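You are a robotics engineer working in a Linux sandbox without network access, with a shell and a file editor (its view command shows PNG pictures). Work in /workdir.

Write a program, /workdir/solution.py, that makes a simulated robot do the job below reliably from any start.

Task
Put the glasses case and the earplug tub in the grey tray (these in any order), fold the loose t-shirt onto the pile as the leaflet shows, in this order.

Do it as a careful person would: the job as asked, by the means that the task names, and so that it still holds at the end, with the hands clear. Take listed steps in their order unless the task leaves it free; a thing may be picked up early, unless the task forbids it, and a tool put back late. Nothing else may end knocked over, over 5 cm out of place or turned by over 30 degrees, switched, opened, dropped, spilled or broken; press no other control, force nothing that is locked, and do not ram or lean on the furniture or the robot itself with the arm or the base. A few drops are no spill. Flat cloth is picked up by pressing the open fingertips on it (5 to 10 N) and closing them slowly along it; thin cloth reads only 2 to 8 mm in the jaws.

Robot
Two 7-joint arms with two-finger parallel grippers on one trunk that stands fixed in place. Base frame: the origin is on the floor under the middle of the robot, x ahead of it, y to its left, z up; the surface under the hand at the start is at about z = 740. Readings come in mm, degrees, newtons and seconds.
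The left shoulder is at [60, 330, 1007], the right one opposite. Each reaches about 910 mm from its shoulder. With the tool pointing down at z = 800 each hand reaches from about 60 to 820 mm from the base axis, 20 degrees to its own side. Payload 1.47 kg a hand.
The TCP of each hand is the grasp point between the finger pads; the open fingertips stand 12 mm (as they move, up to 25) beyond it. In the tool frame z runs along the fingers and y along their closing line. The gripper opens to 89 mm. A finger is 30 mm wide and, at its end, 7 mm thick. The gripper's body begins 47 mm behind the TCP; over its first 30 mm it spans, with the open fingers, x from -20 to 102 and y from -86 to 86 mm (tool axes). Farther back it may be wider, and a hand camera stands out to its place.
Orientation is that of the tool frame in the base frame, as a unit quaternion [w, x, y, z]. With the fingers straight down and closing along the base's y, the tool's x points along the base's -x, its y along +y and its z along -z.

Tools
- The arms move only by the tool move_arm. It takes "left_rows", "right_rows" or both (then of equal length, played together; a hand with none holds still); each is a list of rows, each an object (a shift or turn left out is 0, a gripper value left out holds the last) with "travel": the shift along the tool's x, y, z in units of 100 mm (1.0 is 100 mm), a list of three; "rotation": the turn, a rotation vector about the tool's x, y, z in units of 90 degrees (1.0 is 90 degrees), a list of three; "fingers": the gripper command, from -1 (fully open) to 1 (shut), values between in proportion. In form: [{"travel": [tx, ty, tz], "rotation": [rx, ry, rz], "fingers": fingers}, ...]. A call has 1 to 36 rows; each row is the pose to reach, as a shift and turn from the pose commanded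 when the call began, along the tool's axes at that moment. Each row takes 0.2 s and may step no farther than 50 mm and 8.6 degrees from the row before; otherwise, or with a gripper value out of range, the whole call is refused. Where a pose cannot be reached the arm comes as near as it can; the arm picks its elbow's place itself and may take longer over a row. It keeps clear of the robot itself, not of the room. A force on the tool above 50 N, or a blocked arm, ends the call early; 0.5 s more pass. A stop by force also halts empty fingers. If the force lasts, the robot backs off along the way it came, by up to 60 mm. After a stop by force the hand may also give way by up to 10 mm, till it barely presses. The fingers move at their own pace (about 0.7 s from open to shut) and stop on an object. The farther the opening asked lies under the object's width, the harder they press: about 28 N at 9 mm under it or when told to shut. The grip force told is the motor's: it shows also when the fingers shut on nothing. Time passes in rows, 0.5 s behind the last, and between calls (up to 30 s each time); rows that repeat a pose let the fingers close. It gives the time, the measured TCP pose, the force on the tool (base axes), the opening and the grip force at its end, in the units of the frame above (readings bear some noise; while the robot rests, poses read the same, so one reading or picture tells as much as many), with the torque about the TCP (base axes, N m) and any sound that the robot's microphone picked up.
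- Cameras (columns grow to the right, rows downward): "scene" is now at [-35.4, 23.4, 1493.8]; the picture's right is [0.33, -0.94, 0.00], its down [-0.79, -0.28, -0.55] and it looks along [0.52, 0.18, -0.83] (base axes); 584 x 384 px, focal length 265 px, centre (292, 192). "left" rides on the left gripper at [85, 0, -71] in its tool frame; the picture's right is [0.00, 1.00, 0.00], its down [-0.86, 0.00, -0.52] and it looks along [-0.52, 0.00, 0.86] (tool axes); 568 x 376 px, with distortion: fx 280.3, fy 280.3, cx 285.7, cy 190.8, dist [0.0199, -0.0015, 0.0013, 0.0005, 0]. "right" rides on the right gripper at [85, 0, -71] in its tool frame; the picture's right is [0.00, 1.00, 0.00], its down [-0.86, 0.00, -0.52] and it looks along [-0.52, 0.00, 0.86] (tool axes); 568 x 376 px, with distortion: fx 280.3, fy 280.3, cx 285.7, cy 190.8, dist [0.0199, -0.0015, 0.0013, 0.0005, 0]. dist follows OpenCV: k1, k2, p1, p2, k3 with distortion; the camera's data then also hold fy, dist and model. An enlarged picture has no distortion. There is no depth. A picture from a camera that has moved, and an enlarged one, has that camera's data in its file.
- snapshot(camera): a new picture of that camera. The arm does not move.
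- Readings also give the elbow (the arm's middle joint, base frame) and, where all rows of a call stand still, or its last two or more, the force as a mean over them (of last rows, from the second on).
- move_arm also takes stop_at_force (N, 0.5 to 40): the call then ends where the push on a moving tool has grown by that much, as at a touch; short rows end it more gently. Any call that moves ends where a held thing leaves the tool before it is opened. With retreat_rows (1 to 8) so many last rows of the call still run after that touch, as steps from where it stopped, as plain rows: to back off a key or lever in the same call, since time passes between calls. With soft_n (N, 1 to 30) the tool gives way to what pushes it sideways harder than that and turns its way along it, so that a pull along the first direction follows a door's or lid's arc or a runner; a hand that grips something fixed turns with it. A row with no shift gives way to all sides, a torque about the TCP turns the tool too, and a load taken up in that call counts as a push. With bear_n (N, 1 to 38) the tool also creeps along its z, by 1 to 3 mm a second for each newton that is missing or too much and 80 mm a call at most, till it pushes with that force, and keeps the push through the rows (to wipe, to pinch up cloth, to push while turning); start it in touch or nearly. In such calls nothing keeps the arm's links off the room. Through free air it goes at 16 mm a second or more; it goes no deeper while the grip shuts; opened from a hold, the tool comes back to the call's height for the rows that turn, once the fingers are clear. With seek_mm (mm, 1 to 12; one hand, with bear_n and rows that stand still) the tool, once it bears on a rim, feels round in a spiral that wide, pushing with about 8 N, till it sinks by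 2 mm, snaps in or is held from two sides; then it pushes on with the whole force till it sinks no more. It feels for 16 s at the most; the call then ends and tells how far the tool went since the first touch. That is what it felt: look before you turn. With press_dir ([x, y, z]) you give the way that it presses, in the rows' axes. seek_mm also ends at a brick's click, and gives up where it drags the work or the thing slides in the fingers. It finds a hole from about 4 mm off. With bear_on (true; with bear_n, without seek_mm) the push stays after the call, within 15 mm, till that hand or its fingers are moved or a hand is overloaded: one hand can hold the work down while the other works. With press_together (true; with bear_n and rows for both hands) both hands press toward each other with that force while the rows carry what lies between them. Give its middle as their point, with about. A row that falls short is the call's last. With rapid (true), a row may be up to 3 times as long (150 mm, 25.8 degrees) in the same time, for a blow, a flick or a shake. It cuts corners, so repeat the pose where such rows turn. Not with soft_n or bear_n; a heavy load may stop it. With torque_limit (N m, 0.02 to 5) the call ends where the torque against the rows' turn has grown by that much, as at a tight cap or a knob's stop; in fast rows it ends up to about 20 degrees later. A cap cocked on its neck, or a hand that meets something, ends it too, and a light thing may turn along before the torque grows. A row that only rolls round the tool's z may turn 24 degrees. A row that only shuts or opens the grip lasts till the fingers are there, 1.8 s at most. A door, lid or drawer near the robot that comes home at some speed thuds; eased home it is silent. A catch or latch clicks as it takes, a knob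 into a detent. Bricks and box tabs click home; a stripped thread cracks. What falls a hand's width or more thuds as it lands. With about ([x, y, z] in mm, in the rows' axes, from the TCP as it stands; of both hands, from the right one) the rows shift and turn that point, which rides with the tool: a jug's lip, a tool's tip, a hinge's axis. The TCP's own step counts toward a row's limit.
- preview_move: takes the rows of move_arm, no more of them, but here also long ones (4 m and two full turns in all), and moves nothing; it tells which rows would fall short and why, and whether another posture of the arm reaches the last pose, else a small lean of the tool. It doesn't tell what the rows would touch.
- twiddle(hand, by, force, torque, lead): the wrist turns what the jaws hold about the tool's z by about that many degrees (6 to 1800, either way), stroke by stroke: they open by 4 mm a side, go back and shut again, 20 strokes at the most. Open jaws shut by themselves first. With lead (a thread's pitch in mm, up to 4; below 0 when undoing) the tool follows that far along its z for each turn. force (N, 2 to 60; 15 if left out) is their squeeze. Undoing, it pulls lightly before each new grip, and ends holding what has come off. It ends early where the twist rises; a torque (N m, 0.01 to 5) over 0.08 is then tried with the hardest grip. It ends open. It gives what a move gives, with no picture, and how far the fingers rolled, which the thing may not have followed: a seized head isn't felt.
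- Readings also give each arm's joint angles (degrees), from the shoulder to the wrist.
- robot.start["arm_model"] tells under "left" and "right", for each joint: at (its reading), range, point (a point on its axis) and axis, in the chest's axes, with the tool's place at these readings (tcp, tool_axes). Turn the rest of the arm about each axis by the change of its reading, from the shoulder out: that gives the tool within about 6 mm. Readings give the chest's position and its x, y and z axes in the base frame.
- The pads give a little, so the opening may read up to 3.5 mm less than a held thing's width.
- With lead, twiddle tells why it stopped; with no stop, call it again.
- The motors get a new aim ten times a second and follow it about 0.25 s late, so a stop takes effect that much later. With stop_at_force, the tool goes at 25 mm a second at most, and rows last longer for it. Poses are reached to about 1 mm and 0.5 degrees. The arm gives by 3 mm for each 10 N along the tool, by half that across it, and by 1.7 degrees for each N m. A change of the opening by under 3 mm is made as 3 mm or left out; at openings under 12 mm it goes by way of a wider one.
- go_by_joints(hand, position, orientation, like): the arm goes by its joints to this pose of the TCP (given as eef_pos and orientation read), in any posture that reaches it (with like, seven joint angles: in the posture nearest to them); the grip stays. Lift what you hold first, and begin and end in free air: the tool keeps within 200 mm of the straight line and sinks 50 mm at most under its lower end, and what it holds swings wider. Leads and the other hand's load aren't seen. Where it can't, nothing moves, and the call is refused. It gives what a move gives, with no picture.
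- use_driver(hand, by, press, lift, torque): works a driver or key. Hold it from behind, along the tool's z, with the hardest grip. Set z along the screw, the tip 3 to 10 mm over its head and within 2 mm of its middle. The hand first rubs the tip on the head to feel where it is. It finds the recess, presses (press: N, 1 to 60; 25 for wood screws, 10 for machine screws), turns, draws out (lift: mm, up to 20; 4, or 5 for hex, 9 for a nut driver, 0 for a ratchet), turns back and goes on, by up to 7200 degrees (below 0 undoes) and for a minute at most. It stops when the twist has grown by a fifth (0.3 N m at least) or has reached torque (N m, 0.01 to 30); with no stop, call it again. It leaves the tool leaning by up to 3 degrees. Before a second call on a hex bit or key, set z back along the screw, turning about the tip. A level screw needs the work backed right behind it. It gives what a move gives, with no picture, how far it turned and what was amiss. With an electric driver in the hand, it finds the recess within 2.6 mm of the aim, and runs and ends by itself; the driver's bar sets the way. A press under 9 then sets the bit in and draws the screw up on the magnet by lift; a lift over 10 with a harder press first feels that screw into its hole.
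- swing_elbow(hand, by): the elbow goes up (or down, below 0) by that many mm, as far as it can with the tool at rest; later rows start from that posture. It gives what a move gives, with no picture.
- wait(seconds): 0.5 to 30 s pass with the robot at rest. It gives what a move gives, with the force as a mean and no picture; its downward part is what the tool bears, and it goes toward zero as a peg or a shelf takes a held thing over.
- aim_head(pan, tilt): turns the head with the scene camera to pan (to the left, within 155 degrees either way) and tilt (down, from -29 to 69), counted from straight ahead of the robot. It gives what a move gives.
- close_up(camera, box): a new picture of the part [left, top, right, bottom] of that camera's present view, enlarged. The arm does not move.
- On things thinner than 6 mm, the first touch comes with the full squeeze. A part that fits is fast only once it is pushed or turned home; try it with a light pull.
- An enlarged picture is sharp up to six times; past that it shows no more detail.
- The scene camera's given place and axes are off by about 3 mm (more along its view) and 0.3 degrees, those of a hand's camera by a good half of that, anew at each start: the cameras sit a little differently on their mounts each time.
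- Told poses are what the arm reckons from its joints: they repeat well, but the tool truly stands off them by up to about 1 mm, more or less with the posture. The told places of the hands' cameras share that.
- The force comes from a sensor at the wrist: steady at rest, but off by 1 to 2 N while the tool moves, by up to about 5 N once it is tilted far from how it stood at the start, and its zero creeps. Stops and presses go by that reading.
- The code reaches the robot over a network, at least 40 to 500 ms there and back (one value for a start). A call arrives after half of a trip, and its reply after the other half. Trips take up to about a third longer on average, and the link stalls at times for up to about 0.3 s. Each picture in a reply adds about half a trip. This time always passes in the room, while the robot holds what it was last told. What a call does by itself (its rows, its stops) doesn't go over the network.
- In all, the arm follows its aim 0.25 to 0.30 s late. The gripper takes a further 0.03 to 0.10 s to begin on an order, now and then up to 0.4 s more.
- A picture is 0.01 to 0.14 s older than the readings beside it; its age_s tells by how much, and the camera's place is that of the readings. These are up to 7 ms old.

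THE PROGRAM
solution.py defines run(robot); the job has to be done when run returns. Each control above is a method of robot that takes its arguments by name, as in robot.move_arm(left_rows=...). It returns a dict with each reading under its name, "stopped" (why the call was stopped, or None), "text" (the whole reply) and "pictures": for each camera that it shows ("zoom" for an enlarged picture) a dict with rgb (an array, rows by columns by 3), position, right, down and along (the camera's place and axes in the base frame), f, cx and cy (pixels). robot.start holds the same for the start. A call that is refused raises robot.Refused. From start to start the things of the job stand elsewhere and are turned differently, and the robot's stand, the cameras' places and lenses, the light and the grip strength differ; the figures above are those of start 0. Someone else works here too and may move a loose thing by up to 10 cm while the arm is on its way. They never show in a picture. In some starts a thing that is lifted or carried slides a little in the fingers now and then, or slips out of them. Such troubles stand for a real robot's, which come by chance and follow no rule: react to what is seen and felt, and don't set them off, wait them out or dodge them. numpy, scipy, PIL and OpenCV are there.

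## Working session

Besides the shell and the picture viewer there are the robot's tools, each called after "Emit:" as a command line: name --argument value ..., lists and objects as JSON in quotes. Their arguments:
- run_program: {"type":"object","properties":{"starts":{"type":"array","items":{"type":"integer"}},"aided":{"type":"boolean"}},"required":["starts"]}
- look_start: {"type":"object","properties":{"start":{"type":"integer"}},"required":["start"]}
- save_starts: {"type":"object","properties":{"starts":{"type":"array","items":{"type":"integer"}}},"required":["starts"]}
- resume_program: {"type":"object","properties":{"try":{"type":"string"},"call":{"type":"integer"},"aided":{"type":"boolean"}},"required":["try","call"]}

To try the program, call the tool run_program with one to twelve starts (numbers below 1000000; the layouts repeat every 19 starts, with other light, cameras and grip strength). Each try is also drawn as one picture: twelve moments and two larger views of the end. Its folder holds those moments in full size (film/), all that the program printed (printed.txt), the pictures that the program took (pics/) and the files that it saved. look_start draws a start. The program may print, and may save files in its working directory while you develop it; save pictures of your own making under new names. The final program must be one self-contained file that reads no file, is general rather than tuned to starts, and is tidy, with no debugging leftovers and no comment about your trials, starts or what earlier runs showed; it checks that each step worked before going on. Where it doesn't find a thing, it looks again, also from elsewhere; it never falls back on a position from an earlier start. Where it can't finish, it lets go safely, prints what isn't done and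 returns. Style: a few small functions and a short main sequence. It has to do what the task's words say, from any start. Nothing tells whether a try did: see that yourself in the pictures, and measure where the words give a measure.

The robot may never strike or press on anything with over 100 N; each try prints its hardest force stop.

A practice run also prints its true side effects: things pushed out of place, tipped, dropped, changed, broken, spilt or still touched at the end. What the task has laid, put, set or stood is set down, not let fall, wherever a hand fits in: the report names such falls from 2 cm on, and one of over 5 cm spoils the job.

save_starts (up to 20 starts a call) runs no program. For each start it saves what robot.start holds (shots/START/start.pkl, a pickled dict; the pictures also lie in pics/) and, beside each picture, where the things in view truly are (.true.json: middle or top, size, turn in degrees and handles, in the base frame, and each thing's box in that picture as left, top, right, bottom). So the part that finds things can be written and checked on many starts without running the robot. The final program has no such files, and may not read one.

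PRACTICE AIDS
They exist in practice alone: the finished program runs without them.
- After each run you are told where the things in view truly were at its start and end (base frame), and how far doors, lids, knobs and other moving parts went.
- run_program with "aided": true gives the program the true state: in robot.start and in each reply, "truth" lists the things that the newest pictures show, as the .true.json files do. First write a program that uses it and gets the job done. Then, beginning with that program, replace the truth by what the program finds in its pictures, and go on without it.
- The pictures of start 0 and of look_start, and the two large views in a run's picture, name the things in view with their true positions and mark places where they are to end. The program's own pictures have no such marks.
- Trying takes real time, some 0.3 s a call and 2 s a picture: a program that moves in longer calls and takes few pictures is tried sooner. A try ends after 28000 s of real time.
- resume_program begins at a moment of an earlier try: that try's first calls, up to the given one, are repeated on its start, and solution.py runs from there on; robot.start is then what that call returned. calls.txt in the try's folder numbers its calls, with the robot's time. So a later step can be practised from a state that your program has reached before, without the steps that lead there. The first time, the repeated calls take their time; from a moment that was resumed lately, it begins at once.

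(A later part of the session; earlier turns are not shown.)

```bash
cd /workdir; cat dev/src/e_shirt.py; cat dev/src/z_dev.py; cat dev/variants.py; cat dev/build.py
```

```text
# ---------------------------------------------------------------- handling cloth

DIAGONAL = 745.0  # from a sleeve's tip to the opposite corner of the hem, as held in the fingers
HALF_WIDTH = PILE_WIDTH / 2
FOLD = 133.0  # from the shirt's middle line to a folded side, which spreads a little later on
GATHERED = 18.0  # how much cloth a pinch takes in from either side


def drape(length, height, friction=0.35):
    """How far from under the hand the end of a cloth lies that trails over the table from that height."""
    hanging = np.linspace(0, length - 1, 400)
    pull = friction * (length - hanging)
    return np.interp(height, np.hypot(pull, hanging) - pull, length - hanging + pull * np.arcsinh(hanging / pull))


def bench_of(pile):
    """Frame at the near right corner of the folding place: left of the pile and not too near the shoulders."""
    return Frame(np.maximum(pile.at((-PILE_LENGTH / 2, HALF_WIDTH)), (285, -5)), 0)


def survey(arms, pile):
    """Parks the hands; returns an enlarged scene picture of the folding place and the shirt's mask in it."""
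    def find(scene):
        picture = arms.zoom(scene, pile, (-220, 420), (HALF_WIDTH, 1080))
        mask = cloth_mask(picture, pile)
        return (picture, mask) if area(mask) > 15000 else None

    return search(arms, find, "loose shirt")


def over(hand, point, z, heading):
    """An aim at a point of the table; far out it leans, and only so that both fingertips stay level."""
    out = outward(hand, point)
    if np.linalg.norm(point - SHOULDERS[hand][:2]) > 700:
        heading = np.clip(heading, out - 45, out + 45)
    return in_reach(hand, aim(point, z, heading), nearest_turn(heading, out, 180), margin=4)


def look_closely(arms, pile, spots):
    """Holds each hand over its (point, heading); returns the cloth that its camera sees around that point."""
    low = {hand: over(hand, point, TABLE_Z, heading) for hand, (point, heading) in spots.items()}
    arms.move({hand: low[hand] + np.r_[leaned(low[hand][4:]).apply([0, 0, 130])[0], 0, 0, 0] for hand in spots})
    return {hand: cloth_mask(arms.look(hand), pile, point) for hand, (point, _) in spots.items()}


def pinch(arms, spots, opening=42, z=TABLE_Z):
    """Presses the open fingertips on the cloth at each hand's (point, heading) and closes them slowly."""
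    low = {hand: over(hand, point, z + 9, heading) for hand, (point, heading) in spots.items()}
    arms.openings.update(dict.fromkeys(spots, opening))
    arms.move({hand: low[hand] + 60 * UP for hand in spots}, low)
    arms.fingers(spots, opening, rows=7, bear_n=8)
    if V["fast"]:
        ws = [*np.linspace(opening, 14, 5)[1:], 0, 0, 0, 0]
        arms.send({hand: [((0.02 * (k + 1), 0, 0), np.zeros(3), w) for k, w in enumerate(ws)] for hand in spots})
        arms.openings.update(dict.fromkeys(spots, 0))
    else:
        arms.fingers(spots, 0, rows=3)


def let_go(arms, away):
    """Opens the hands and lifts each off the cloth, a little toward its direction so that the pinched edge falls flat."""
    arms.fingers(away, 40)
    arms.move({hand: arms.aims[hand] + [*(18 * unit(away[hand])), 35, 0, 0, 0] for hand in away}, step=15)
    arms.rise(away, TABLE_Z + 150)


def put_down(arms, pile):
    """After a setback: lays what a hand still holds on the folding place, and lets go."""
    holders = [hand for hand in HANDS if arms.has_cloth(hand)][:1]
    others = [hand for hand in HANDS if hand not in holders]
    arms.fingers(others, 40)
    arms.rise(others, TABLE_Z + 150)
    arms.move({hand: PARKED[hand] for hand in others})
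    for hand in holders:
        arms.rise([hand], TABLE_Z + 300)
        arms.move(*[{hand: aim(bench_of(pile).at((220, y)), TABLE_Z + h, 20)} for y, h in ((150, 600), (330, 40))])
        let_go(arms, {hand: 90})


# ---------------------------------------------------------------- the leaflet's steps

def trail(arms, pile, direction):
    """Hangs the shirt from its outermost corner in a direction and trails it over the table to the left."""
    bench = bench_of(pile)
    tip = corner(survey(arms, pile)[1], direction)
    heading = nearest_turn(tip.angle, outward(LEFT, tip.origin), 180)
    tip = corner(look_closely(arms, pile, {LEFT: (tip.origin, heading)})[LEFT], tip.angle + 180)
    pinch(arms, {LEFT: (tip.at((22, 0)), heading)})
    arms.rise([LEFT], TABLE_Z + 250)
    arms.move({LEFT: aim(bench.at((230, 200)), TABLE_Z + 850, 0)},
              *[{LEFT: aim(bench.at((230, 110 + drape(DIAGONAL, h))), TABLE_Z + h, 0)} for h in (720, 620, 480, 330)], step=35)


def stretch_out(arms, pile):
    """Takes the trailing end in the right hand, and lays the shirt down stretched between the hands."""
    bench = bench_of(pile)
    tip = corner(cloth_mask(arms.look("scene"), pile), -90)
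    tip = corner(look_closely(arms, pile, {RIGHT: (tip.origin, 90)})[RIGHT], -90)
    lengths = np.arange(400, 800, 5)
    length = np.interp(np.linalg.norm(arms.tip(LEFT)[:2] - tip.origin), [drape(n, 330) for n in lengths], lengths)
    pinch(arms, {RIGHT: (tip.at((22, 0)), 90)})
    arms.rise([RIGHT], TABLE_Z + 120)
    span = min(length - 25, 715)
    arms.move(*[{LEFT: drawn_in(LEFT, aim(bench.at((x, 50 + span)), TABLE_Z + h, -90)),
                 RIGHT: drawn_in(RIGHT, aim(bench.at((x, 50)), TABLE_Z + h, 90))}
                for x, h in [(400, 480)] + [(465 - drape(430, h), h) for h in (430, 340, 240, 140, 35)]], step=40)
    let_go(arms, {LEFT: 120, RIGHT: 180})


def pinch_side(arms, pile, shirt, out):
    """Takes the far side by the sleeve's upper edge and the hem's corner; returns where the cloth leaves each hand."""
    heading = shirt.angle + 180
    edge = np.interp(out, (SHOULDER[1], SLEEVE[1]), (SHOULDER[0], SLEEVE[0]))
    seen = look_closely(arms, pile, {LEFT: (shirt.at((edge, out)), heading), RIGHT: (shirt.at(HEM), heading)})
    along, across = shirt.local(GRID[seen[LEFT]]).T
    grips = {LEFT: np.array([along[np.abs(across - out) < 4].min() + 20, out]),
             RIGHT: shirt.local(corner(seen[RIGHT], shirt.angle + 35).origin) - (20, 8)}
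    pinch(arms, {hand: (shirt.at(grips[hand]), heading) for hand in HANDS}, opening=2 * GATHERED)
    return {hand: grips[hand] - (0, GATHERED) for hand in HANDS}


def swing_in(arms, shirt, grips, side, fold, arc):
    """Carries the held side (1 far, -1 near) in over the fold line; the arc is in shares of the flap's width."""
    def waypoint(hand, out, up):
        v, u = grips[hand]
        flap = u - fold - V["take"]
        return aim(shirt.at((v, side * (fold + out * flap))), TABLE_Z + 16 + up * flap, shirt.angle + 180,
                   (side * 10 * (1 - out), 0))

    arms.move(*[{hand: waypoint(hand, *point) for hand in HANDS} for point in arc], step=25)
    let_go(arms, dict.fromkeys(HANDS, 90 + side * 90))


def turn_over(arms, pile, shirt):
    """Lifts the shirt by its far side, and lays it on its other face with that side folded in."""
    bench = bench_of(pile)
    grips = pinch_side(arms, pile, shirt, V["near_u"])
    goal = Frame(bench.at((10 + FOLD, 45 + HEM[0])), -90)
    span, drop = np.linalg.norm(grips[LEFT] - grips[RIGHT]), grips[LEFT][1] - grips[RIGHT][1]

    def hanging(h, tip):
        heights = {LEFT: h, RIGHT: h - drop * min(h / 200, 1)}
        return {hand: drawn_in(hand, aim(goal.at((v, tip - drape(u + SLEEVE[1], heights[hand], 0.5))),
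                                         TABLE_Z + heights[hand], 90, (h / 14, 0))) for hand, (v, u) in grips.items()}

    length, start = grips[LEFT][1] + SLEEVE[1], bench.at((150, 65))
    arms.move({LEFT: aim(start + span * unit(65), TABLE_Z + 240, 65), RIGHT: aim(start, TABLE_Z + 210, 90)},
              hanging(length + 30, 270), hanging(length + 20, SLEEVE[1] + 30),
              *[hanging(h, SLEEVE[1] + 20 * h / length) for h in length * np.array([0.95, 0.85, 0.7, 0.5, 0.3, 0.12])], step=40)
    swing_in(arms, goal, grips, -1, FOLD, V["near_arc"])


def spread_face_down(arms, pile):
    """Step 1, with the near side of step 2: returns the shirt's frame and mask."""
    direction = 145
    for _ in range(4):
        trail(arms, pile, direction)
        stretch_out(arms, pile)
        picture, mask = survey(arms, pile)
        shirt, direction = find_shirt(mask), 0
        if shirt is not None:
            break
    else:
        raise Setback("the shirt does not spread out")
    for _ in range(1 if print_contrast(picture, shirt, TABLE_Z + 4) > 0.12 else 2):
        turn_over(arms, pile, shirt)
        mask = survey(arms, pile)[1]
        shirt = find_shirt(mask)
        if shirt is None:
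            raise Setback("the shirt does not lie flat")
    return shirt, mask


def fold_far_side(arms, pile, shirt, mask):
    """Step 2: folds the far side and its sleeve in, so far that the strip is as wide as the pile."""
    along, across = shirt.local(GRID[mask]).T
    near_side = np.median([across[np.abs(along - v) < 20].min() for v in range(150, 660, 50)])
    grips = pinch_side(arms, pile, shirt, V["far_u"])
    swing_in(arms, shirt, grips, 1, np.clip(2 * FOLD + near_side, FOLD - 15, FOLD + 15),
             [(0.8, 0.45), (0.4, 0.75), (-0.1, 0.8), (-0.6, 0.55), (-0.9, 0.25), (-1, 0)])


def measure_strip(arms, pile, length):
    """Checks that the shirt lies as a strip of that length and the pile's width; returns its frame and mask."""
    mask = survey(arms, pile)[1]
    strip, long, wide = bounding_box(mask)
    strip = Frame(strip.origin, nearest_turn(strip.angle, -90, 90))
    stereo(arms, "strip" if length > 500 else "packet", LEFT, strip.origin + (70, 80 if length > 500 else 0), 0)
    _log("  size", round(long), round(wide))
    if abs(long - length) > 80 or abs(wide - PILE_WIDTH) > 80:
        raise Setback(f"the folded shirt measures {long:.0f} by {wide:.0f}")
    return strip, mask


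def pinch_end(arms, pile, strip, mask, depth, opening):
    """Takes the end that a strip points to by both corners; returns the middle between the hands and their distance."""
    heading = nearest_turn(strip.angle + 90, 0, 180)
    sides = {hand: side * np.sign(unit(strip.angle + 90)[0]) for hand, side in ((LEFT, 1), (RIGHT, -1))}
    seen = look_closely(arms, pile, {hand: (end_point(mask, strip, sides[hand]), heading) for hand in HANDS})
    grips = {hand: end_point(seen[hand], strip, sides[hand]) - depth * unit(strip.angle) for hand in HANDS}
    pinch(arms, {hand: (grips[hand], heading) for hand in HANDS}, opening)
    return (grips[LEFT] + grips[RIGHT]) / 2, np.linalg.norm(grips[LEFT] - grips[RIGHT])


def side_by_side(middle, z, heading, span, lean=(0, 0)):
    """Aims for both hands with their cameras facing along the line from the right one to the left one."""
    offset = span / 2 * unit(heading)
    return {LEFT: aim(middle + offset, z, heading, lean), RIGHT: aim(middle - offset, z, heading, lean)}


def fold_hem(arms, pile):
    """Step 3: draws the strip within reach of both hands and lays its hem up to the collar."""
    strip, mask = measure_strip(arms, pile, HEM[0])
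    middle, span = pinch_end(arms, pile, strip, mask, 2, 48)
    heading, span = strip.angle + 90, span + V["taut"]
    fold = Frame(np.array([middle[0], pile.origin[1] + HALF_WIDTH + 45]), heading + 90)
    arms.move(side_by_side(middle, TABLE_Z + 90, heading, span),
              side_by_side(fold.at((PILE_LENGTH - drape(650, 290), 0)), TABLE_Z + 290, heading, span),
              side_by_side(fold.at((50, 0)), TABLE_Z + 310, heading, span), step=35)
    collar = fold.local(GRID[cloth_mask(arms.look(LEFT), pile)])[:, 0].max()
    reach = 55
    arms.move(*[side_by_side(fold.at((collar - reach - back, 0)), TABLE_Z + h, heading, span)
                for back, h in ((170, 260), (75, 175), (15, 80), (0, 28))], step=35)
    let_go(arms, dict.fromkeys(HANDS, fold.angle))


def lay_on_pile(arms, pile):
    """Step 4: lifts the packet by its shoulders, and draws it onto the pile over the near end, which turns it over."""
    packet, mask = measure_strip(arms, pile, PILE_LENGTH)
    heading, packet = packet.angle + 90, Frame(packet.origin, packet.angle + 180)
    along = packet.local(GRID[mask])[:, 0]
    middle, span = pinch_end(arms, pile, packet, mask, V["deep"], V["wide"])
    hanging = packet.local(middle)[0] - along.min() - V["wide"] / 2
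    end = -np.ptp(along) / 2

    def laying(share):
        h = share * hanging
        return side_by_side(pile.at((end - 30 * share + drape(hanging, h, 0.6), 0)), PILE_Z + max(h, V["low"]), pile.angle + 90, span)

    arms.move(*[side_by_side(middle - back * unit(packet.angle), TABLE_Z + h, heading, span)
                for back, h in ((20, 110), (110, 260), (200, hanging + 90))], step=35)
    arms.move(side_by_side(pile.at((-90, 130)), PILE_Z + hanging + 55, heading + 55, span), laying(1.15), step=30)
    arms.zoom(arms.look("scene"), pile, (-240, 260), (-200, 200))
    arms.move({hand: target - 0.25 * hanging * UP for hand, target in laying(1.15).items()},
              *map(laying, (0.85, 0.7, 0.5, 0.3, 0.15, 0)), step=20)
    arms.zoom(arms.look("scene"), pile, (-240, 260), (-200, 200))
    let_go(arms, dict.fromkeys(HANDS, 0))


def stereo(arms, name, hand, point, heading, z=1030):
    _log("  stereo", name, _N[0])
    for dx, dy in ((-40, -40), (-40, 40), (40, 40), (40, -40)):
        arms.move({hand: aim(point + (dx, dy), z, heading)})
        arms.look(hand)
    arms.move(HOME)


def fold_shirt(arms, pile):
    """Folds the shirt onto the pile, beginning anew after a setback."""
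    for _ in range(1):
        try:
            fold_far_side(arms, pile, *spread_face_down(arms, pile))
            fold_hem(arms, pile)
            lay_on_pile(arms, pile)
            return True
        except Setback as setback:
            print(f"Beginning the shirt anew: {setback}.")
            put_down(arms, pile)
    return False


def run(robot):
    arms = Arms(robot)
    arms.straighten_up()
    pile = locate_pile(arms)
    for thing in (TUB, CASE):
        stow(arms, thing, pile)
    fold_shirt(arms, pile)
    search(arms, lambda scene: arms.zoom(scene, pile, (-240, 260), (-220, 220)), "pile")
    stereo(arms, "pile", RIGHT, pile.at((0, 60)), 90, 1040)


# ================================================================ development harness
import pickle as _pk, time as _tm, traceback as _tb, functools as _ft
np.set_printoptions(precision=0, suppress=True, linewidth=200)
_T0 = _tm.time(); _N = [0]; _S = {}
def _log(*a):
    with open("log.txt", "a") as f: print(*a, file=f)
def _truth(a):
    t = a.get("truth") or []
    t = t.get("things", []) if isinstance(t, dict) else t
    for x in t:
        if "own_corners" in x: _log("      truth", {k: v for k, v in x.items() if k in ("own_corners", "neck", "top_z")})
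class _Proxy:
    def __init__(s, robot): s.r = robot; s.start = robot.start; s.Refused = robot.Refused
    def __getattr__(s, name):
        f = getattr(s.r, name)
        def call(**kw):
            a = f(**kw); _N[0] += 1
            line = f"   {_N[0]} {name} "
            if "left_eef_pos" in a and name not in ("snapshot", "close_up", "aim_head"):
                n = len(kw.get("left_rows") or kw.get("right_rows") or [])
                line += f"n{n} t={a['t']} rt={_tm.time()-_T0:.0f} "
                for h in HANDS:
                    if h + "_rows" in kw or kw.get("hand") == h:
                        line += f"|{h[0]} {np.array(a[h+'_eef_pos'])} F{np.array(a[h+'_force'])} w{a[h+'_gripper_width']} J{np.array(a[h+'_joint angles'])} "
                odd = [l for l in a["text"].split("\n") if not l.startswith(("t:", "left_", "right_", "chest", "head", "left joints allow", "right joints allow", "truth"))]
                line += f" {a['stopped'] or ''} " + (("NOTE " + " ".join(odd)[:220]) if odd else "")
            else: line += str(kw.get("camera", ""))
            _log(line)
            if name == "close_up": _truth(a)
            return a
        return call
def _short(v):
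    if isinstance(v, Frame): return f"F({np.round(v.origin)},{v.angle:.1f})"
    if isinstance(v, Thing): return v.name
    if isinstance(v, np.ndarray): return str(np.round(v)) if v.size < 8 else ""
    if isinstance(v, (tuple, list)): return "(" + ",".join(filter(None, map(_short, v))) + ")"
    if isinstance(v, dict): return "" if "rgb" in v else "{" + ",".join(f"{k}:{_short(x)}" for k, x in v.items()) + "}"
    if isinstance(v, (float, int, np.floating)): return f"{v:.2f}"
    return "None" if v is None else ""
def _wrap(name, step):
    f = globals()[name]
    @_ft.wraps(f)
    def g(*a, **k):
        if step:
            _log(f"> {name} @{_N[0]} " + " ".join(filter(None, map(_short, a))))
            _S[f"{name}@{_N[0]}"] = dict(aims={h: v.tolist() for h, v in a[0].aims.items()}, openings={h: float(v) for h, v in a[0].openings.items()},
                                         frames=[(x.origin.tolist(), float(x.angle)) for x in a if isinstance(x, Frame)])
            _pk.dump(_S, open("steps.pkl", "wb"))
        r = f(*a, **k)
        if r is not None or not step: _log(f"  = {name} {_short(r)}")
        return r
    globals()[name] = g
for _n in STEPS.split():
    if _n in globals(): _wrap(_n, True)
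for _n in VALUES.split():
    if _n in globals(): _wrap(_n, False)
_run = run
def run(robot):
    p = _Proxy(robot)
    n = RESUME["start"] if RESUME else min(IDS, key=lambda k: np.linalg.norm(np.subtract(IDS[k], robot.start["right_eef_pos"])))
    V.update(VARIANTS.get(n, {})); _log("start", n, V)
    try:
        if RESUME:
            _N[0] = RESUME["call"]; arms = Arms(p); arms.reading = p.wait(seconds=0.5)
            arms.aims = {h: np.array(v) for h, v in RESUME["aims"].items()}; arms.openings = dict(RESUME["openings"])
            pile = Frame(np.array(RESUME["pile"][0]), RESUME["pile"][1])
            exec(RESUME["code"], globals(), dict(arms=arms, pile=pile))
        else: _run(p)
    except Exception as e:
        _log(_tb.format_exc()); print("EXC", repr(e)[:200])
    try:
        a = p.snapshot(camera="scene"); _truth(a)
    except Exception: pass
    print("rt", round(_tm.time() - _T0), "calls", _N[0])

LOW=[(0.4,0.75),(-0.2,0.55),(-0.7,0.25),(-1,0)]; HIGH=[(0.4,0.8),(-0.1,0.9),(-0.7,0.7),(-1.15,0.45),(-1,0)]
V=dict(fast=1,take=10,near_u=265,far_u=265,near_arc=LOW,taut=8,deep=15,wide=56,low=20)
S=dict(fast=0); U2=dict(near_u=295,far_u=295); U0=dict(near_u=245,far_u=245); H=dict(near_arc=HIGH); P2=dict(deep=8,wide=64); P3=dict(deep=24,wide=44)
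VARIANTS={0:{},1:S|P2,2:U2,13:U2|H|S|P2,17:H|P3,5:U0|S,3:U0|H|P2,8:U2|H|P3,4:dict(near_u=320,far_u=325),6:dict(near_u=320,far_u=340)|H|S|P3}
"""build.py final | dev [extra.py] | resume TRY step@call 'code' [extra.py]"""
import sys,glob,pickle
src=''.join(open(f).read() for f in sorted(glob.glob('/workdir/dev/src/[a-y]_*.py')))
mode=sys.argv[1]
if mode!='final':
    resume=None; extra=sys.argv[2:] 
    if mode=='resume':
        S=pickle.load(open(f'/workdir/runs/{sys.argv[2]}/steps.pkl','rb')); s=S[sys.argv[3]]
        resume=dict(call=int(sys.argv[3].split('@')[1]),aims=s['aims'],openings=s['openings'],pile=s['frames'][0],code=sys.argv[4],start=int(sys.argv[2].split('start')[1])); extra=sys.argv[5:]
    for e in extra: src+='\n\n'+open(e).read()
    import json; ids={n:pickle.load(open(f'/workdir/shots/{n}/start.pkl','rb'))['right_eef_pos'] for n in range(19)}
    ids={n:[float(x) for x in v] for n,v in ids.items()}
    src+=open('/workdir/dev/variants.py').read()
    src+=f'''
IDS={ids!r}
RESUME={resume!r}
STEPS="locate_pile stow pick_up set_down trail stretch_out turn_over spread_face_down fold_far_side fold_hem lay_on_pile measure_strip fold_shirt check_result straighten"
VALUES="find_pile fit_tray find_thing find_shirt print_contrast end_point corner pinch_side pinch_end"
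'''+open('/workdir/dev/src/z_dev.py').read()
open('/workdir/solution.py','w').write(src); compile(src,'s','exec'); print(len(src.splitlines()),'lines')
```

```bash
cd /workdir; diff dev/src_027/e_shirt.py dev/src/e_shirt.py; cat dev/stages.py dev/zooms.py dev/relief.py dev/lg.py; nproc; ls runs | tail -30
```

```text
7c7,8
< STRIP_WIDTH = 262.0
---
> FOLD = 133.0  # from the shirt's middle line to a folded side, which spreads a little later on
> GATHERED = 18.0  # how much cloth a pinch takes in from either side
18,19c19,20
<     """Frame at the pile's near left corner: the shirt is folded left of it, in line with its near end."""
<     return Frame(pile.at((-PILE_LENGTH / 2, HALF_WIDTH)), 0)
---
>     """Frame at the near right corner of the folding place: left of the pile and not too near the shoulders."""
>     return Frame(np.maximum(pile.at((-PILE_LENGTH / 2, HALF_WIDTH)), (285, -5)), 0)
25c26
<         picture = arms.zoom(scene, bench_of(pile), (-40, 560), (0, 880))
---
>         picture = arms.zoom(scene, pile, (-220, 420), (HALF_WIDTH, 1080))
53c54,59
<     arms.fingers(spots, 0, rows=3)
---
>     if V["fast"]:
>         ws = [*np.linspace(opening, 14, 5)[1:], 0, 0, 0, 0]
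>         arms.send({hand: [((0.02 * (k + 1), 0, 0), np.zeros(3), w) for k, w in enumerate(ws)] for hand in spots})
>         arms.openings.update(dict.fromkeys(spots, 0))
>     else:
>         arms.fingers(spots, 0, rows=3)
105a112,135
> def pinch_side(arms, pile, shirt, out):
>     """Takes the far side by the sleeve's upper edge and the hem's corner; returns where the cloth leaves each hand."""
>     heading = shirt.angle + 180
>     edge = np.interp(out, (SHOULDER[1], SLEEVE[1]), (SHOULDER[0], SLEEVE[0]))
>     seen = look_closely(arms, pile, {LEFT: (shirt.at((edge, out)), heading), RIGHT: (shirt.at(HEM), heading)})
>     along, across = shirt.local(GRID[seen[LEFT]]).T
>     grips = {LEFT: np.array([along[np.abs(across - out) < 4].min() + 20, out]),
>              RIGHT: shirt.local(corner(seen[RIGHT], shirt.angle + 35).origin) - (20, 8)}
>     pinch(arms, {hand: (shirt.at(grips[hand]), heading) for hand in HANDS}, opening=2 * GATHERED)
>     return {hand: grips[hand] - (0, GATHERED) for hand in HANDS}
> 
> 
> def swing_in(arms, shirt, grips, side, fold, arc):
>     """Carries the held side (1 far, -1 near) in over the fold line; the arc is in shares of the flap's width."""
>     def waypoint(hand, out, up):
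>         v, u = grips[hand]
>         flap = u - fold - V["take"]
>         return aim(shirt.at((v, side * (fold + out * flap))), TABLE_Z + 16 + up * flap, shirt.angle + 180,
>                    (side * 10 * (1 - out), 0))
> 
>     arms.move(*[{hand: waypoint(hand, *point) for hand in HANDS} for point in arc], step=25)
>     let_go(arms, dict.fromkeys(HANDS, 90 + side * 90))
> 
> 
107,139c137,152
<     """Lifts the shirt by its far shoulder and hem, and lays it on its other face with that side folded in."""
<     bench, heading = bench_of(pile), shirt.angle + 180
<     grip = (47, V["u"])
<     seen = look_closely(arms, pile, {LEFT: (shirt.at(grip), heading), RIGHT: (shirt.at((630, 190)), heading)})
<     shoulder, _ = fit_outline(seen[LEFT], trace(NECK + (8, -20), NECK, SHOULDER, (SHOULDER * 3 + SLEEVE) / 4), [shirt])
<     hem = corner(seen[RIGHT], shirt.angle + 35).at((22, 0))
<     if V["near"] == "a":
<         along, across = shirt.local(GRID[seen[RIGHT]]).T
<         lane = across[along > 580].max() - V["lane"]
<         hem = shirt.at((along[np.abs(across - lane) < 4].max() - 8, lane))
<     pinch(arms, {LEFT: (shoulder.at(grip), heading), RIGHT: (hem, heading)}, opening=36)
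<     span = np.linalg.norm(shoulder.at(grip) - hem) + V["pull"]
< 
<     def hold(x, h, lean, flap, span):
<         share = min(h / 500, 1)
<         return {LEFT: drawn_in(LEFT, aim(bench.at((x, 665)), TABLE_Z + h, 90, (lean, 0))),
<                 RIGHT: drawn_in(RIGHT, aim(bench.at((x - flap * (1 - share), 665 - span)), TABLE_Z + h + flap * (0.45 + 0.6 * share), 90, (lean / 2, 0)))}
< 
<     flap = 0 if V["near"] == "a" else 65
<     arms.move({LEFT: aim(bench.at((350, 590)), TABLE_Z + 210, 65), RIGHT: aim(bench.at((150, 665 - span)), TABLE_Z + 210, 90)},
<               hold(430, 520, 40, flap, span), hold(530, 510, 45, flap, span),
<               *[hold(510 - drape(490, h, 0.5), h, h / 12, flap, span) for h in (470, 400, 320, 230, 130, 55, 20)], step=40)
<     if flap:
<         arms.move(*[{RIGHT: aim(bench.at((x, 665 - span)), TABLE_Z + h, 90, (lean, 0))}
<                     for x, h, lean in ((0, 80, 0), (55, 62, -12), (85, 22, -20))], step=30)
<     if V["near"] == "c":
<         let_go(arms, {RIGHT: 0})
<         end = bench.at((25, 650 - span))
<         end = end_point(look_closely(arms, pile, {RIGHT: (end, 90)})[RIGHT], Frame(0, 180), 1)
<         pinch(arms, {RIGHT: (end + (4, 0), 90)}, opening=36)
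<         span = bench.at((0, 665))[1] - end[1] + 8
<         arms.move(*[hold(510 - drape(490, h, 0.5), h, 0, 0, span) for h in (60, 130, 230, 280, 230, 130, 55, 20)], step=40)
<     let_go(arms, {LEFT: 135, RIGHT: 0 if V["near"] == "b" else -135})
---
>     """Lifts the shirt by its far side, and lays it on its other face with that side folded in."""
>     bench = bench_of(pile)
>     grips = pinch_side(arms, pile, shirt, V["near_u"])
>     goal = Frame(bench.at((10 + FOLD, 45 + HEM[0])), -90)
>     span, drop = np.linalg.norm(grips[LEFT] - grips[RIGHT]), grips[LEFT][1] - grips[RIGHT][1]
> 
>     def hanging(h, tip):
>         heights = {LEFT: h, RIGHT: h - drop * min(h / 200, 1)}
>         return {hand: drawn_in(hand, aim(goal.at((v, tip - drape(u + SLEEVE[1], heights[hand], 0.5))),
>                                          TABLE_Z + heights[hand], 90, (h / 14, 0))) for hand, (v, u) in grips.items()}
> 
>     length, start = grips[LEFT][1] + SLEEVE[1], bench.at((150, 65))
>     arms.move({LEFT: aim(start + span * unit(65), TABLE_Z + 240, 65), RIGHT: aim(start, TABLE_Z + 210, 90)},
>               hanging(length + 30, 270), hanging(length + 20, SLEEVE[1] + 30),
>               *[hanging(h, SLEEVE[1] + 20 * h / length) for h in length * np.array([0.95, 0.85, 0.7, 0.5, 0.3, 0.12])], step=40)
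>     swing_in(arms, goal, grips, -1, FOLD, V["near_arc"])
149c162
<         shirt, direction = find_shirt(mask), -90
---
>         shirt, direction = find_shirt(mask), 0
166,181c179,182
<     line = np.clip(STRIP_WIDTH + np.median([across[np.abs(along - v) < 20].min() for v in range(350, 660, 50)]), 112, 145)
<     cuff = Frame(shirt.at(SLEEVE), shirt.angle + bearing(CUFF - SLEEVE) + 90)
<     headings = {LEFT: cuff.angle + 90, RIGHT: 90}
<     seen = look_closely(arms, pile, {LEFT: (cuff.origin, headings[LEFT]), RIGHT: (shirt.at(HEM), 90)})
<     grips = {LEFT: end_point(seen[LEFT], cuff, 1) - V["cuff"] * unit(cuff.angle + 90), RIGHT: end_point(seen[RIGHT], Frame(0, shirt.angle + 90), -1)}
<     pinch(arms, {hand: (grips[hand], headings[hand]) for hand in HANDS})
< 
<     def swing(hand, taken, angle):
<         v, u = shirt.local(grips[hand])
<         share, radius = angle / 180, u - line
<         point = shirt.at((v, line + radius * unit(angle)[0] + taken * share))
<         return aim(point, TABLE_Z + 4 + min(0.8 * radius, 120) * unit(angle)[1] + 16 * share,
<                    headings[hand] + 2 * share * (90 - headings[hand]), (20 * share, 0))
< 
<     arms.move(*[{LEFT: swing(LEFT, V["taken"], angle), RIGHT: swing(RIGHT, 30, angle)} for angle in range(30, 181, 30)], step=40)
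<     let_go(arms, {LEFT: -155, RIGHT: 180})
---
>     near_side = np.median([across[np.abs(along - v) < 20].min() for v in range(150, 660, 50)])
>     grips = pinch_side(arms, pile, shirt, V["far_u"])
>     swing_in(arms, shirt, grips, 1, np.clip(2 * FOLD + near_side, FOLD - 15, FOLD + 15),
>              [(0.8, 0.45), (0.4, 0.75), (-0.1, 0.8), (-0.6, 0.55), (-0.9, 0.25), (-1, 0)])
188a190,191
>     stereo(arms, "strip" if length > 500 else "packet", LEFT, strip.origin + (70, 80 if length > 500 else 0), 0)
>     _log("  size", round(long), round(wide))
194,196c197,200
< def pinch_end(arms, pile, strip, mask, depth):
<     """Takes the strip's end that points to the pile by both corners; returns the distance between the hands."""
<     sides, heading = {LEFT: 1, RIGHT: -1}, strip.angle + 90
---
> def pinch_end(arms, pile, strip, mask, depth, opening):
>     """Takes the end that a strip points to by both corners; returns the middle between the hands and their distance."""
>     heading = nearest_turn(strip.angle + 90, 0, 180)
>     sides = {hand: side * np.sign(unit(strip.angle + 90)[0]) for hand, side in ((LEFT, 1), (RIGHT, -1))}
199c203
<     pinch(arms, {hand: (grips[hand], heading) for hand in HANDS}, opening=48)
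---
>     pinch(arms, {hand: (grips[hand], heading) for hand in HANDS}, opening)
212,214c216,218
<     middle, span = pinch_end(arms, pile, strip, mask, 2)
<     heading = strip.angle + 90
<     fold = Frame(np.array([middle[0], bench_of(pile).origin[1] + 45]), heading + 90)
---
>     middle, span = pinch_end(arms, pile, strip, mask, 2, 48)
>     heading, span = strip.angle + 90, span + V["taut"]
>     fold = Frame(np.array([middle[0], pile.origin[1] + HALF_WIDTH + 45]), heading + 90)
219c223
<     reach = 2 * PILE_LENGTH - HEM[0] + 35
---
>     reach = 55
226c230
<     """Step 4: lifts the packet by its shoulders, and lays it on the pile from the near end, which turns it over."""
---
>     """Step 4: lifts the packet by its shoulders, and draws it onto the pile over the near end, which turns it over."""
228,246c232,257
<     heading, hanging = packet.angle + 90, PILE_LENGTH - 60
<     splay = {LEFT: -V["splay"], RIGHT: V["splay"]}
<     slant = {LEFT: -55, RIGHT: 55}
<     seen = look_closely(arms, pile, {hand: (corner(mask, heading + 90 + slant[hand]).origin, heading + splay[hand]) for hand in HANDS})
<     grips = {hand: corner(seen[hand], heading + 90 + slant[hand]).at((V["deep"], 0)) for hand in HANDS}
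<     pinch(arms, {hand: (grips[hand], heading + splay[hand]) for hand in HANDS}, opening=V["wide"])
<     middle, span = (grips[LEFT] + grips[RIGHT]) / 2, np.linalg.norm(grips[LEFT] - grips[RIGHT]) - 0.35 * V["wide"]
< 
<     def holding(point, z, heading, lean=(0, 0)):
<         return {hand: target + [0, 0, 0, splay[hand], 0, 0] for hand, target in side_by_side(point, z, heading, span, lean).items()}
< 
<     def laying(h):
<         return holding(pile.at((-PILE_LENGTH / 2 - 45 + drape(hanging + 45, h, 0.6) * 0.98, 0)), PILE_Z + h, pile.angle + 90)
< 
<     over_fold = middle - 200 * unit(heading + 90)
<     arms.move(holding(middle - 20 * unit(heading + 90), TABLE_Z + 120, heading), holding(over_fold, TABLE_Z + 380, heading))
<     arms.zoom(arms.look("scene"), pile, (-240, 260), (0, 600))
<     arms.move(holding(pile.at((-50, 150)), PILE_Z + 370, heading + 50), laying(360), *map(laying, (330, 300, 260, 200, 120, 60, 20)), step=35)
<     let_go(arms, {LEFT: 45, RIGHT: -45})
---
>     heading, packet = packet.angle + 90, Frame(packet.origin, packet.angle + 180)
>     along = packet.local(GRID[mask])[:, 0]
>     middle, span = pinch_end(arms, pile, packet, mask, V["deep"], V["wide"])
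>     hanging = packet.local(middle)[0] - along.min() - V["wide"] / 2
>     end = -np.ptp(along) / 2
> 
>     def laying(share):
>         h = share * hanging
>         return side_by_side(pile.at((end - 30 * share + drape(hanging, h, 0.6), 0)), PILE_Z + max(h, V["low"]), pile.angle + 90, span)
> 
>     arms.move(*[side_by_side(middle - back * unit(packet.angle), TABLE_Z + h, heading, span)
>                 for back, h in ((20, 110), (110, 260), (200, hanging + 90))], step=35)
>     arms.move(side_by_side(pile.at((-90, 130)), PILE_Z + hanging + 55, heading + 55, span), laying(1.15), step=30)
>     arms.zoom(arms.look("scene"), pile, (-240, 260), (-200, 200))
>     arms.move({hand: target - 0.25 * hanging * UP for hand, target in laying(1.15).items()},
>               *map(laying, (0.85, 0.7, 0.5, 0.3, 0.15, 0)), step=20)
>     arms.zoom(arms.look("scene"), pile, (-240, 260), (-200, 200))
>     let_go(arms, dict.fromkeys(HANDS, 0))
> 
> 
> def stereo(arms, name, hand, point, heading, z=1030):
>     _log("  stereo", name, _N[0])
>     for dx, dy in ((-40, -40), (-40, 40), (40, 40), (40, -40)):
>         arms.move({hand: aim(point + (dx, dy), z, heading)})
>         arms.look(hand)
>     arms.move(HOME)
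251c262
<     for _ in range(2):
---
>     for _ in range(1):
271,272c282
<     arms.move({LEFT: aim(pile.at((0, 330)), 860, 90, (0, -45))})
<     arms.look(LEFT)
---
>     stereo(arms, "pile", RIGHT, pile.at((0, 60)), 90, 1040)
"""stages.py RUN [step,step,...] [starts] [mm/px] -> /tmp/a.png : the zoom picture that follows each step"""
import sys,glob,re,pickle; sys.path.insert(0,'/workdir/dev')
from vis import *
run=sys.argv[1]; steps=(sys.argv[2] if len(sys.argv)>2 else 'stretch_out,turn_over,fold_far_side,fold_hem,lay_on_pile').split(',')
dirs=sorted(glob.glob(f'/workdir/runs/{run}_start*'),key=lambda d:int(d.split('start')[-1]))
if len(sys.argv)>3 and sys.argv[3]!='all': dirs=[d for d in dirs if d.split('start')[-1] in sys.argv[3].split(',')]
S=float(sys.argv[4]) if len(sys.argv)>4 else 2.4
def pictures(d):
    "call number -> picture, from the order of the log"
    calls=[int(m.group(1)) for m in re.finditer(r'^   (\d+) (snapshot|close_up)',open(d+'/log.txt').read(),re.M)]
    pics=[p for p in sorted(glob.glob(d+'/pics/*.png'),key=lambda p:int(p.split('/')[-1].split('_')[0])) if not p.split('/')[-1].startswith('000')]
    return list(zip(calls,pics[len(pics)-len(calls):] if len(pics)>=len(calls) else pics))
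rows=[]
for d in dirs:
    log=open(d+'/log.txt').read(); P=pictures(d)
    px,py=next(v['frames'][0][0] for v in pickle.load(open(d+'/steps.pkl','rb')).values() if v['frames'])
    row=[]
    for st in steps:
        at=[int(x) for x in re.findall(rf'^> {st} @(\d+)',log,re.M)]
        box={'lay_on_pile':((px-240,px+260),(py-220,py+220),795),'fold_hem':((px-240,px+260),(py+130,py+680),748),'fold_far_side':((px-240,px+260),(py+130,py+940),746)}.get(st,((px-240,px+340),(py+130,py+980),744))
        nxt=[p for c,p in P if at and c>at[0]+(12 if st in('fold_hem','lay_on_pile') else 3) and 'zoom' in p] or [p for c,p in P[-1:] if at]
        if st=='lay_on_pile' and at: nxt=[p for c,p in P if 'zoom' in p][-1:]
        if nxt: im=top(load(nxt[0]),z=box[2],x=box[0],y=box[1],s=S)
        else: im=np.zeros((len(np.arange(*box[0],S)),len(np.arange(*box[1],S)),3),np.uint8)
        if st=='lay_on_pile':
            q=np.array([[px-183,py-143],[px+183,py-143],[px+183,py+143],[px-183,py+143]])
            cv2.polylines(im,[np.int32(np.c_[(box[1][1]-q[:,1])/S,(box[0][1]-q[:,0])/S])],True,(0,0,255),1)
        row.append(im)
    h=max(i.shape[0] for i in row); im=np.ascontiguousarray(np.hstack([np.pad(i,((0,h-i.shape[0]+2),(0,2),(0,0))) for i in row]))
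    cv2.putText(im,d.split('start')[-1],(30,30),0,0.7,(255,0,255),2); rows.append(im)
sheet(rows,max(1,min(len(rows),1750//rows[0].shape[1])),'/tmp/a.png')
"""zooms.py RUN starts [mm/px] [slice] -> /tmp/a.png : every bench zoom of a try, from above"""
import sys,glob,re,pickle; sys.path.insert(0,'/workdir/dev')
from vis import *
run=sys.argv[1]; S=float(sys.argv[3]) if len(sys.argv)>3 else 3.5
ims=[];labels=[]
for s in sys.argv[2].split(','):
    d=f'/workdir/runs/{run}_start{s}'
    px,py=next(v['frames'][0][0] for v in pickle.load(open(d+'/steps.pkl','rb')).values() if v['frames'])
    Z=[p for p in sorted(glob.glob(d+'/pics/*zoom.png'),key=lambda p:int(p.split('/')[-1].split('_')[0]))]
    Z=[p for p in Z if np.all(np.abs(project(load(p),[px,py+800,740])-[292,192])<[292,192])]
    if len(sys.argv)>4: Z=eval('Z['+sys.argv[4]+']')
    for p in Z: ims.append(top(load(p),z=744,x=(px-240,px+400),y=(py+100,py+1000),s=S,grid=False)); labels.append(s+':'+p.split('/')[-1][:3])
sheet(ims,max(1,1800//ims[0].shape[1]),'/tmp/a.png',labels)
"""relief.py RUN name starts [mm/px] -> /tmp/b.png : picture and stereo height map"""
import sys,glob,re,pickle; sys.path.insert(0,'/workdir/dev')
from vis import *
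def pictures(d):
    calls=[int(m.group(1)) for m in re.finditer(r'^   (\d+) (snapshot|close_up)',open(d+'/log.txt').read(),re.M)]
    pics=[p for p in sorted(glob.glob(d+'/pics/*.png'),key=lambda p:int(p.split('/')[-1].split('_')[0])) if not p.split('/')[-1].startswith('000')]
    return list(zip(calls,pics[len(pics)-len(calls):] if len(pics)>=len(calls) else pics))
def relief(cs,x,y,z0,s=1.5):
    X,Y=np.meshgrid(np.arange(x[1],x[0],-s),np.arange(y[1],y[0],-s),indexing='ij'); zs=np.arange(z0-6,z0+76,2.0); cost=[]; rgbs=[]
    G=[]
    for c in cs:
        g=np.log(c['rgb'].astype(np.float32).sum(2)+30); g=cv2.GaussianBlur(g,(0,0),0.6); g=g-cv2.GaussianBlur(g,(0,0),4); G.append(g/np.sqrt(cv2.GaussianBlur(g*g,(0,0),4)+1e-5))
    for z in zs:
        W=[];R=[]
        for c,g in zip(cs,G):
            uv=np.nan_to_num(project(c,np.stack([X,Y,np.full_like(X,z)],-1)),nan=-10).astype(np.float32)-0.5
            W.append(cv2.remap(g,uv,None,cv2.INTER_CUBIC)); R.append(cv2.remap(c['rgb'],uv,None,cv2.INTER_CUBIC))
        cost.append(cv2.GaussianBlur(np.var(W,axis=0),(0,0),3.0)); rgbs.append(np.median(R,axis=0).astype(np.uint8))
    k=cv2.medianBlur(np.argmin(cost,0).astype(np.uint8),7); rgb=np.take_along_axis(np.array(rgbs),k[None,...,None].astype(int),0)[0]
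    return zs[k]-z0,rgb
if __name__=='__main__':
    run,name=sys.argv[1:3]; S=float(sys.argv[4]) if len(sys.argv)>4 else 1.5; ims=[];L=[]
    for st in sys.argv[3].split(','):
        d=f'/workdir/runs/{st}' if 'start' in st else f'/workdir/runs/{run}_start{st}'
        for nm in name.split(','):
          for at in re.findall(rf'stereo {nm} (\d+)',open(d+'/log.txt').read()):
            cs=[load(p) for c,p in pictures(d) if c>int(at)][:4]; m=np.mean([c['position'] for c in cs],0)
            if nm=='pile': cx,cy=m[0],m[1]-145; x,y,z0=(cx-220,cx+220),(cy-190,cy+190),779
            elif nm=='packet': cx,cy=m[0]-155,m[1]; x,y,z0=(cx-180,cx+180),(cy-220,cy+220),740
            else: cx,cy=m[0]-155,m[1]-80; x,y,z0=(cx-180,cx+180),(cy-370,cy+380),740
            h,rgb=relief(cs,x,y,z0,S); r,g,b=np.moveaxis(rgb.astype(float),-1,0); mask=(g<0.72*r)&(b<0.56*r)&(r>40)
            mask=cv2.erode(mask.astype(np.uint8),np.ones((3,3)))>0
            col=cv2.applyColorMap(np.clip(h*255/60,0,255).astype(np.uint8),cv2.COLORMAP_TURBO)[...,::-1]*mask[...,None]
            if nm=='pile': cv2.rectangle(rgb,(int(47/S),int(39/S)),(int(333/S),int(401/S)),(0,0,255),1)
            col=np.ascontiguousarray(col); col[:8,:240]=cv2.applyColorMap((np.arange(240)//40*40+20).astype(np.uint8)[None].repeat(8,0),cv2.COLORMAP_TURBO)[...,::-1][:,:col.shape[1]]
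            hh=h[mask&(h>6)] if nm=='pile' else h[mask]
            ims.append(np.hstack([rgb,col])); L.append(f"{st} med{np.median(hh):.0f} p95 {np.percentile(hh,95):.0f} p99 {np.percentile(hh,99):.0f}")
    sheet(ims,max(1,2000//max(i.shape[1] for i in ims)),'/tmp/b.png',L); print(L)
"""lg.py RUN START from_step [n] : compact log"""
import sys,re
L=open(f'/workdir/runs/{sys.argv[1]}_start{sys.argv[2]}/log.txt').read().split('\n')
i=[k for k,l in enumerate(L) if l.startswith('> '+sys.argv[3])][0]; n=int(sys.argv[4]) if len(sys.argv)>4 else 30
J='J' in sys.argv[5:]
for l in L[i:i+n]:
    if re.search(r'snapshot|aim_head|close_up|fit_outline',l): continue
    if not J: l=re.sub(r' J\[[^\]]*\]','',l)
    l=re.sub(r'\.(?=[ \]])','',l); l=re.sub(r'\.0(?=[,\]])','',l); l=re.sub(r' +',' ',l).replace('[ ','[').replace('move_arm ',''); l=re.sub(r' rt=\d+','',l)
    print(l[:330])
2
025_start0
025_start1
025_start13
025_start17
025_start2
025_start5
026_start0
026_start1
026_start13
026_start17
026_start2
026_start5
027_start0
027_start1
027_start13
027_start17
027_start2
027_start3
027_start5
027_start8
028_start0
028_start1
028_start13
028_start17
028_start2
028_start3
028_start4
028_start5
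028_start6
028_start8
```

View /workdir/start0/pics/000_scene.png

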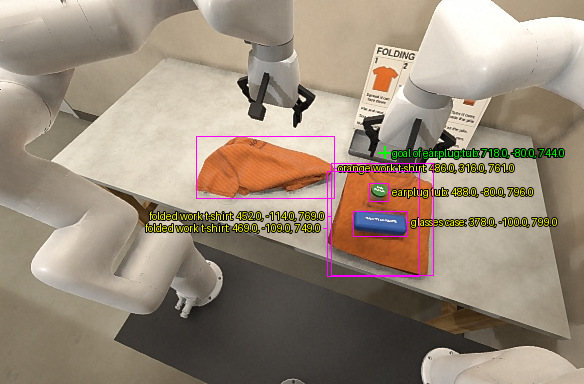

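```bash
cd /workdir; python3 dev/stages.py 027 stretch_out,turn_over,fold_far_side,fold_hem,lay_on_pile 0,1,2,5,8,13,17 2.6
```

```text
(no output)
```

View /tmp/a.png

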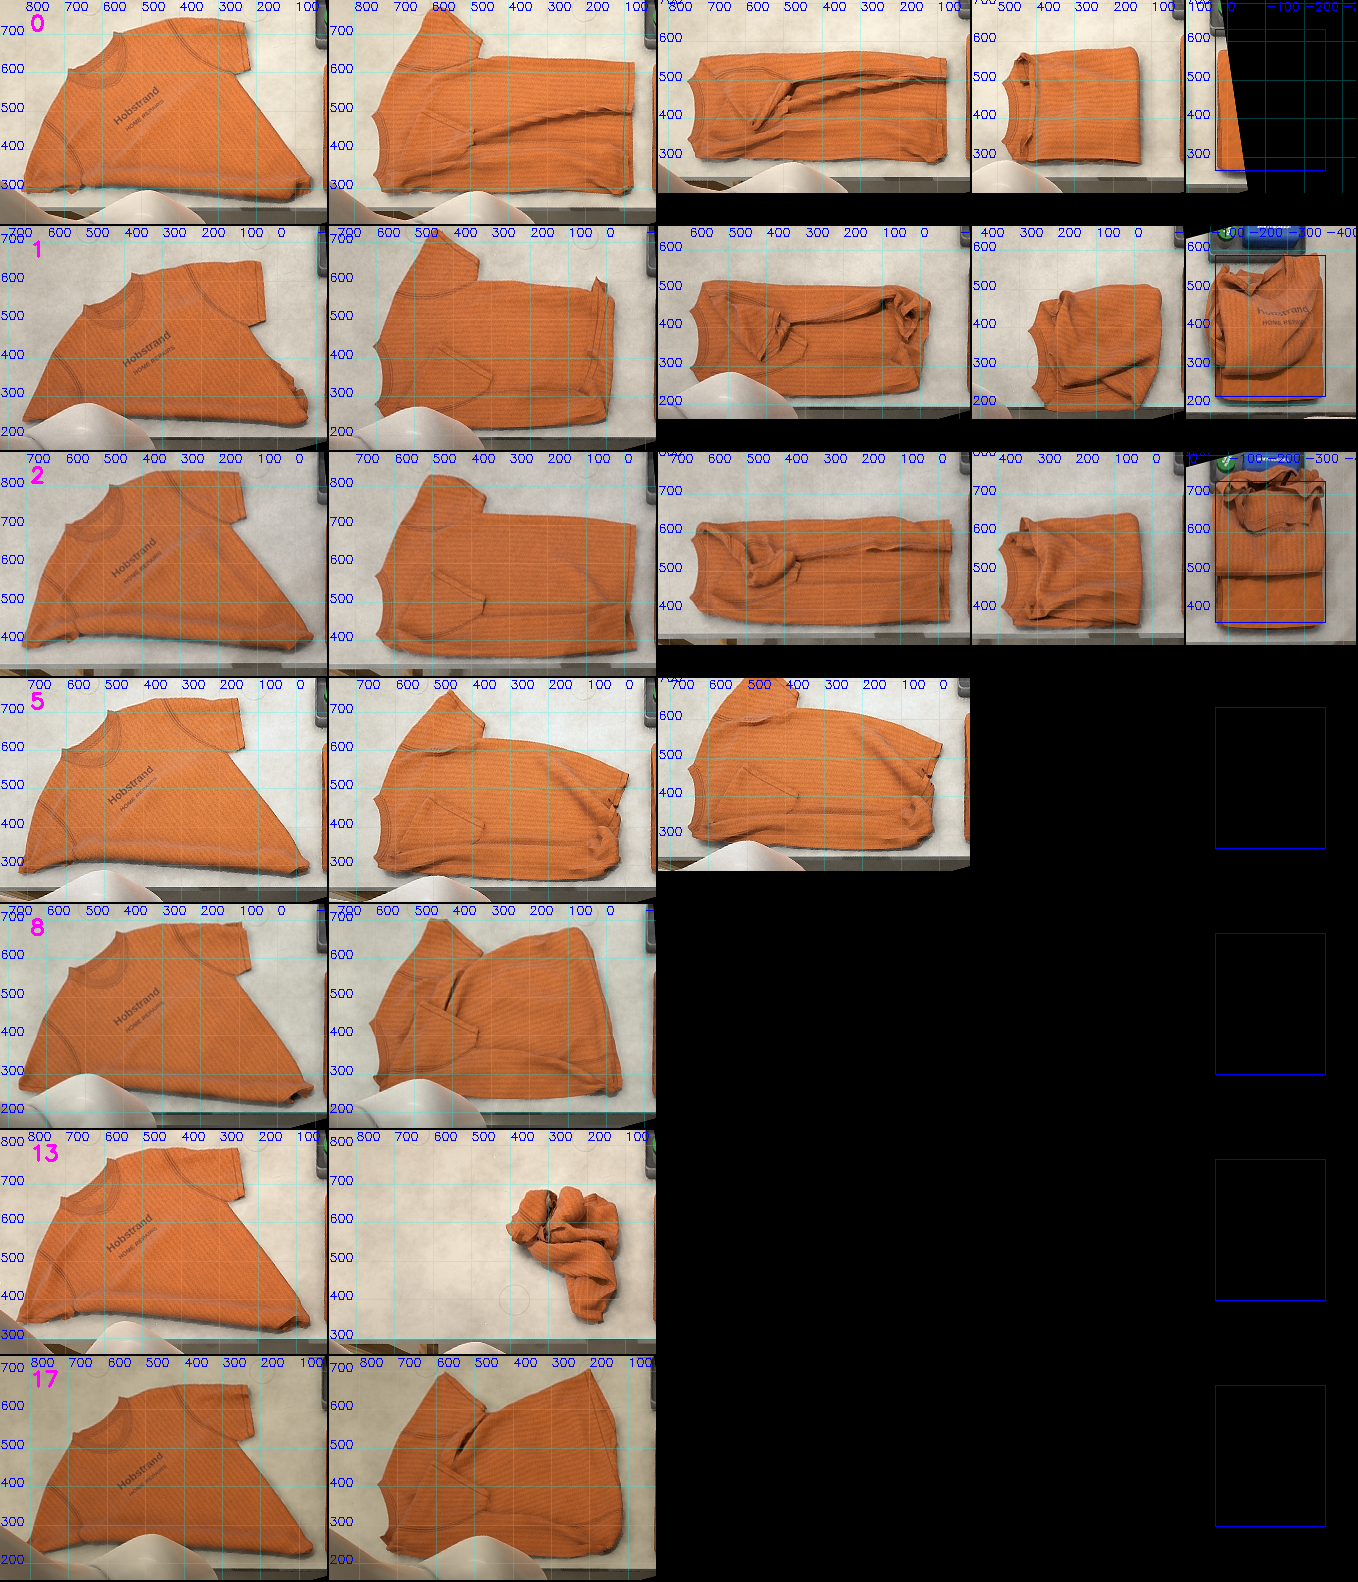

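```bash
cd /workdir; python3 dev/stages.py 028 stretch_out,turn_over,fold_far_side,fold_hem,lay_on_pile 1,2,4,5,8,17 2.6
```

```text
(no output)
```

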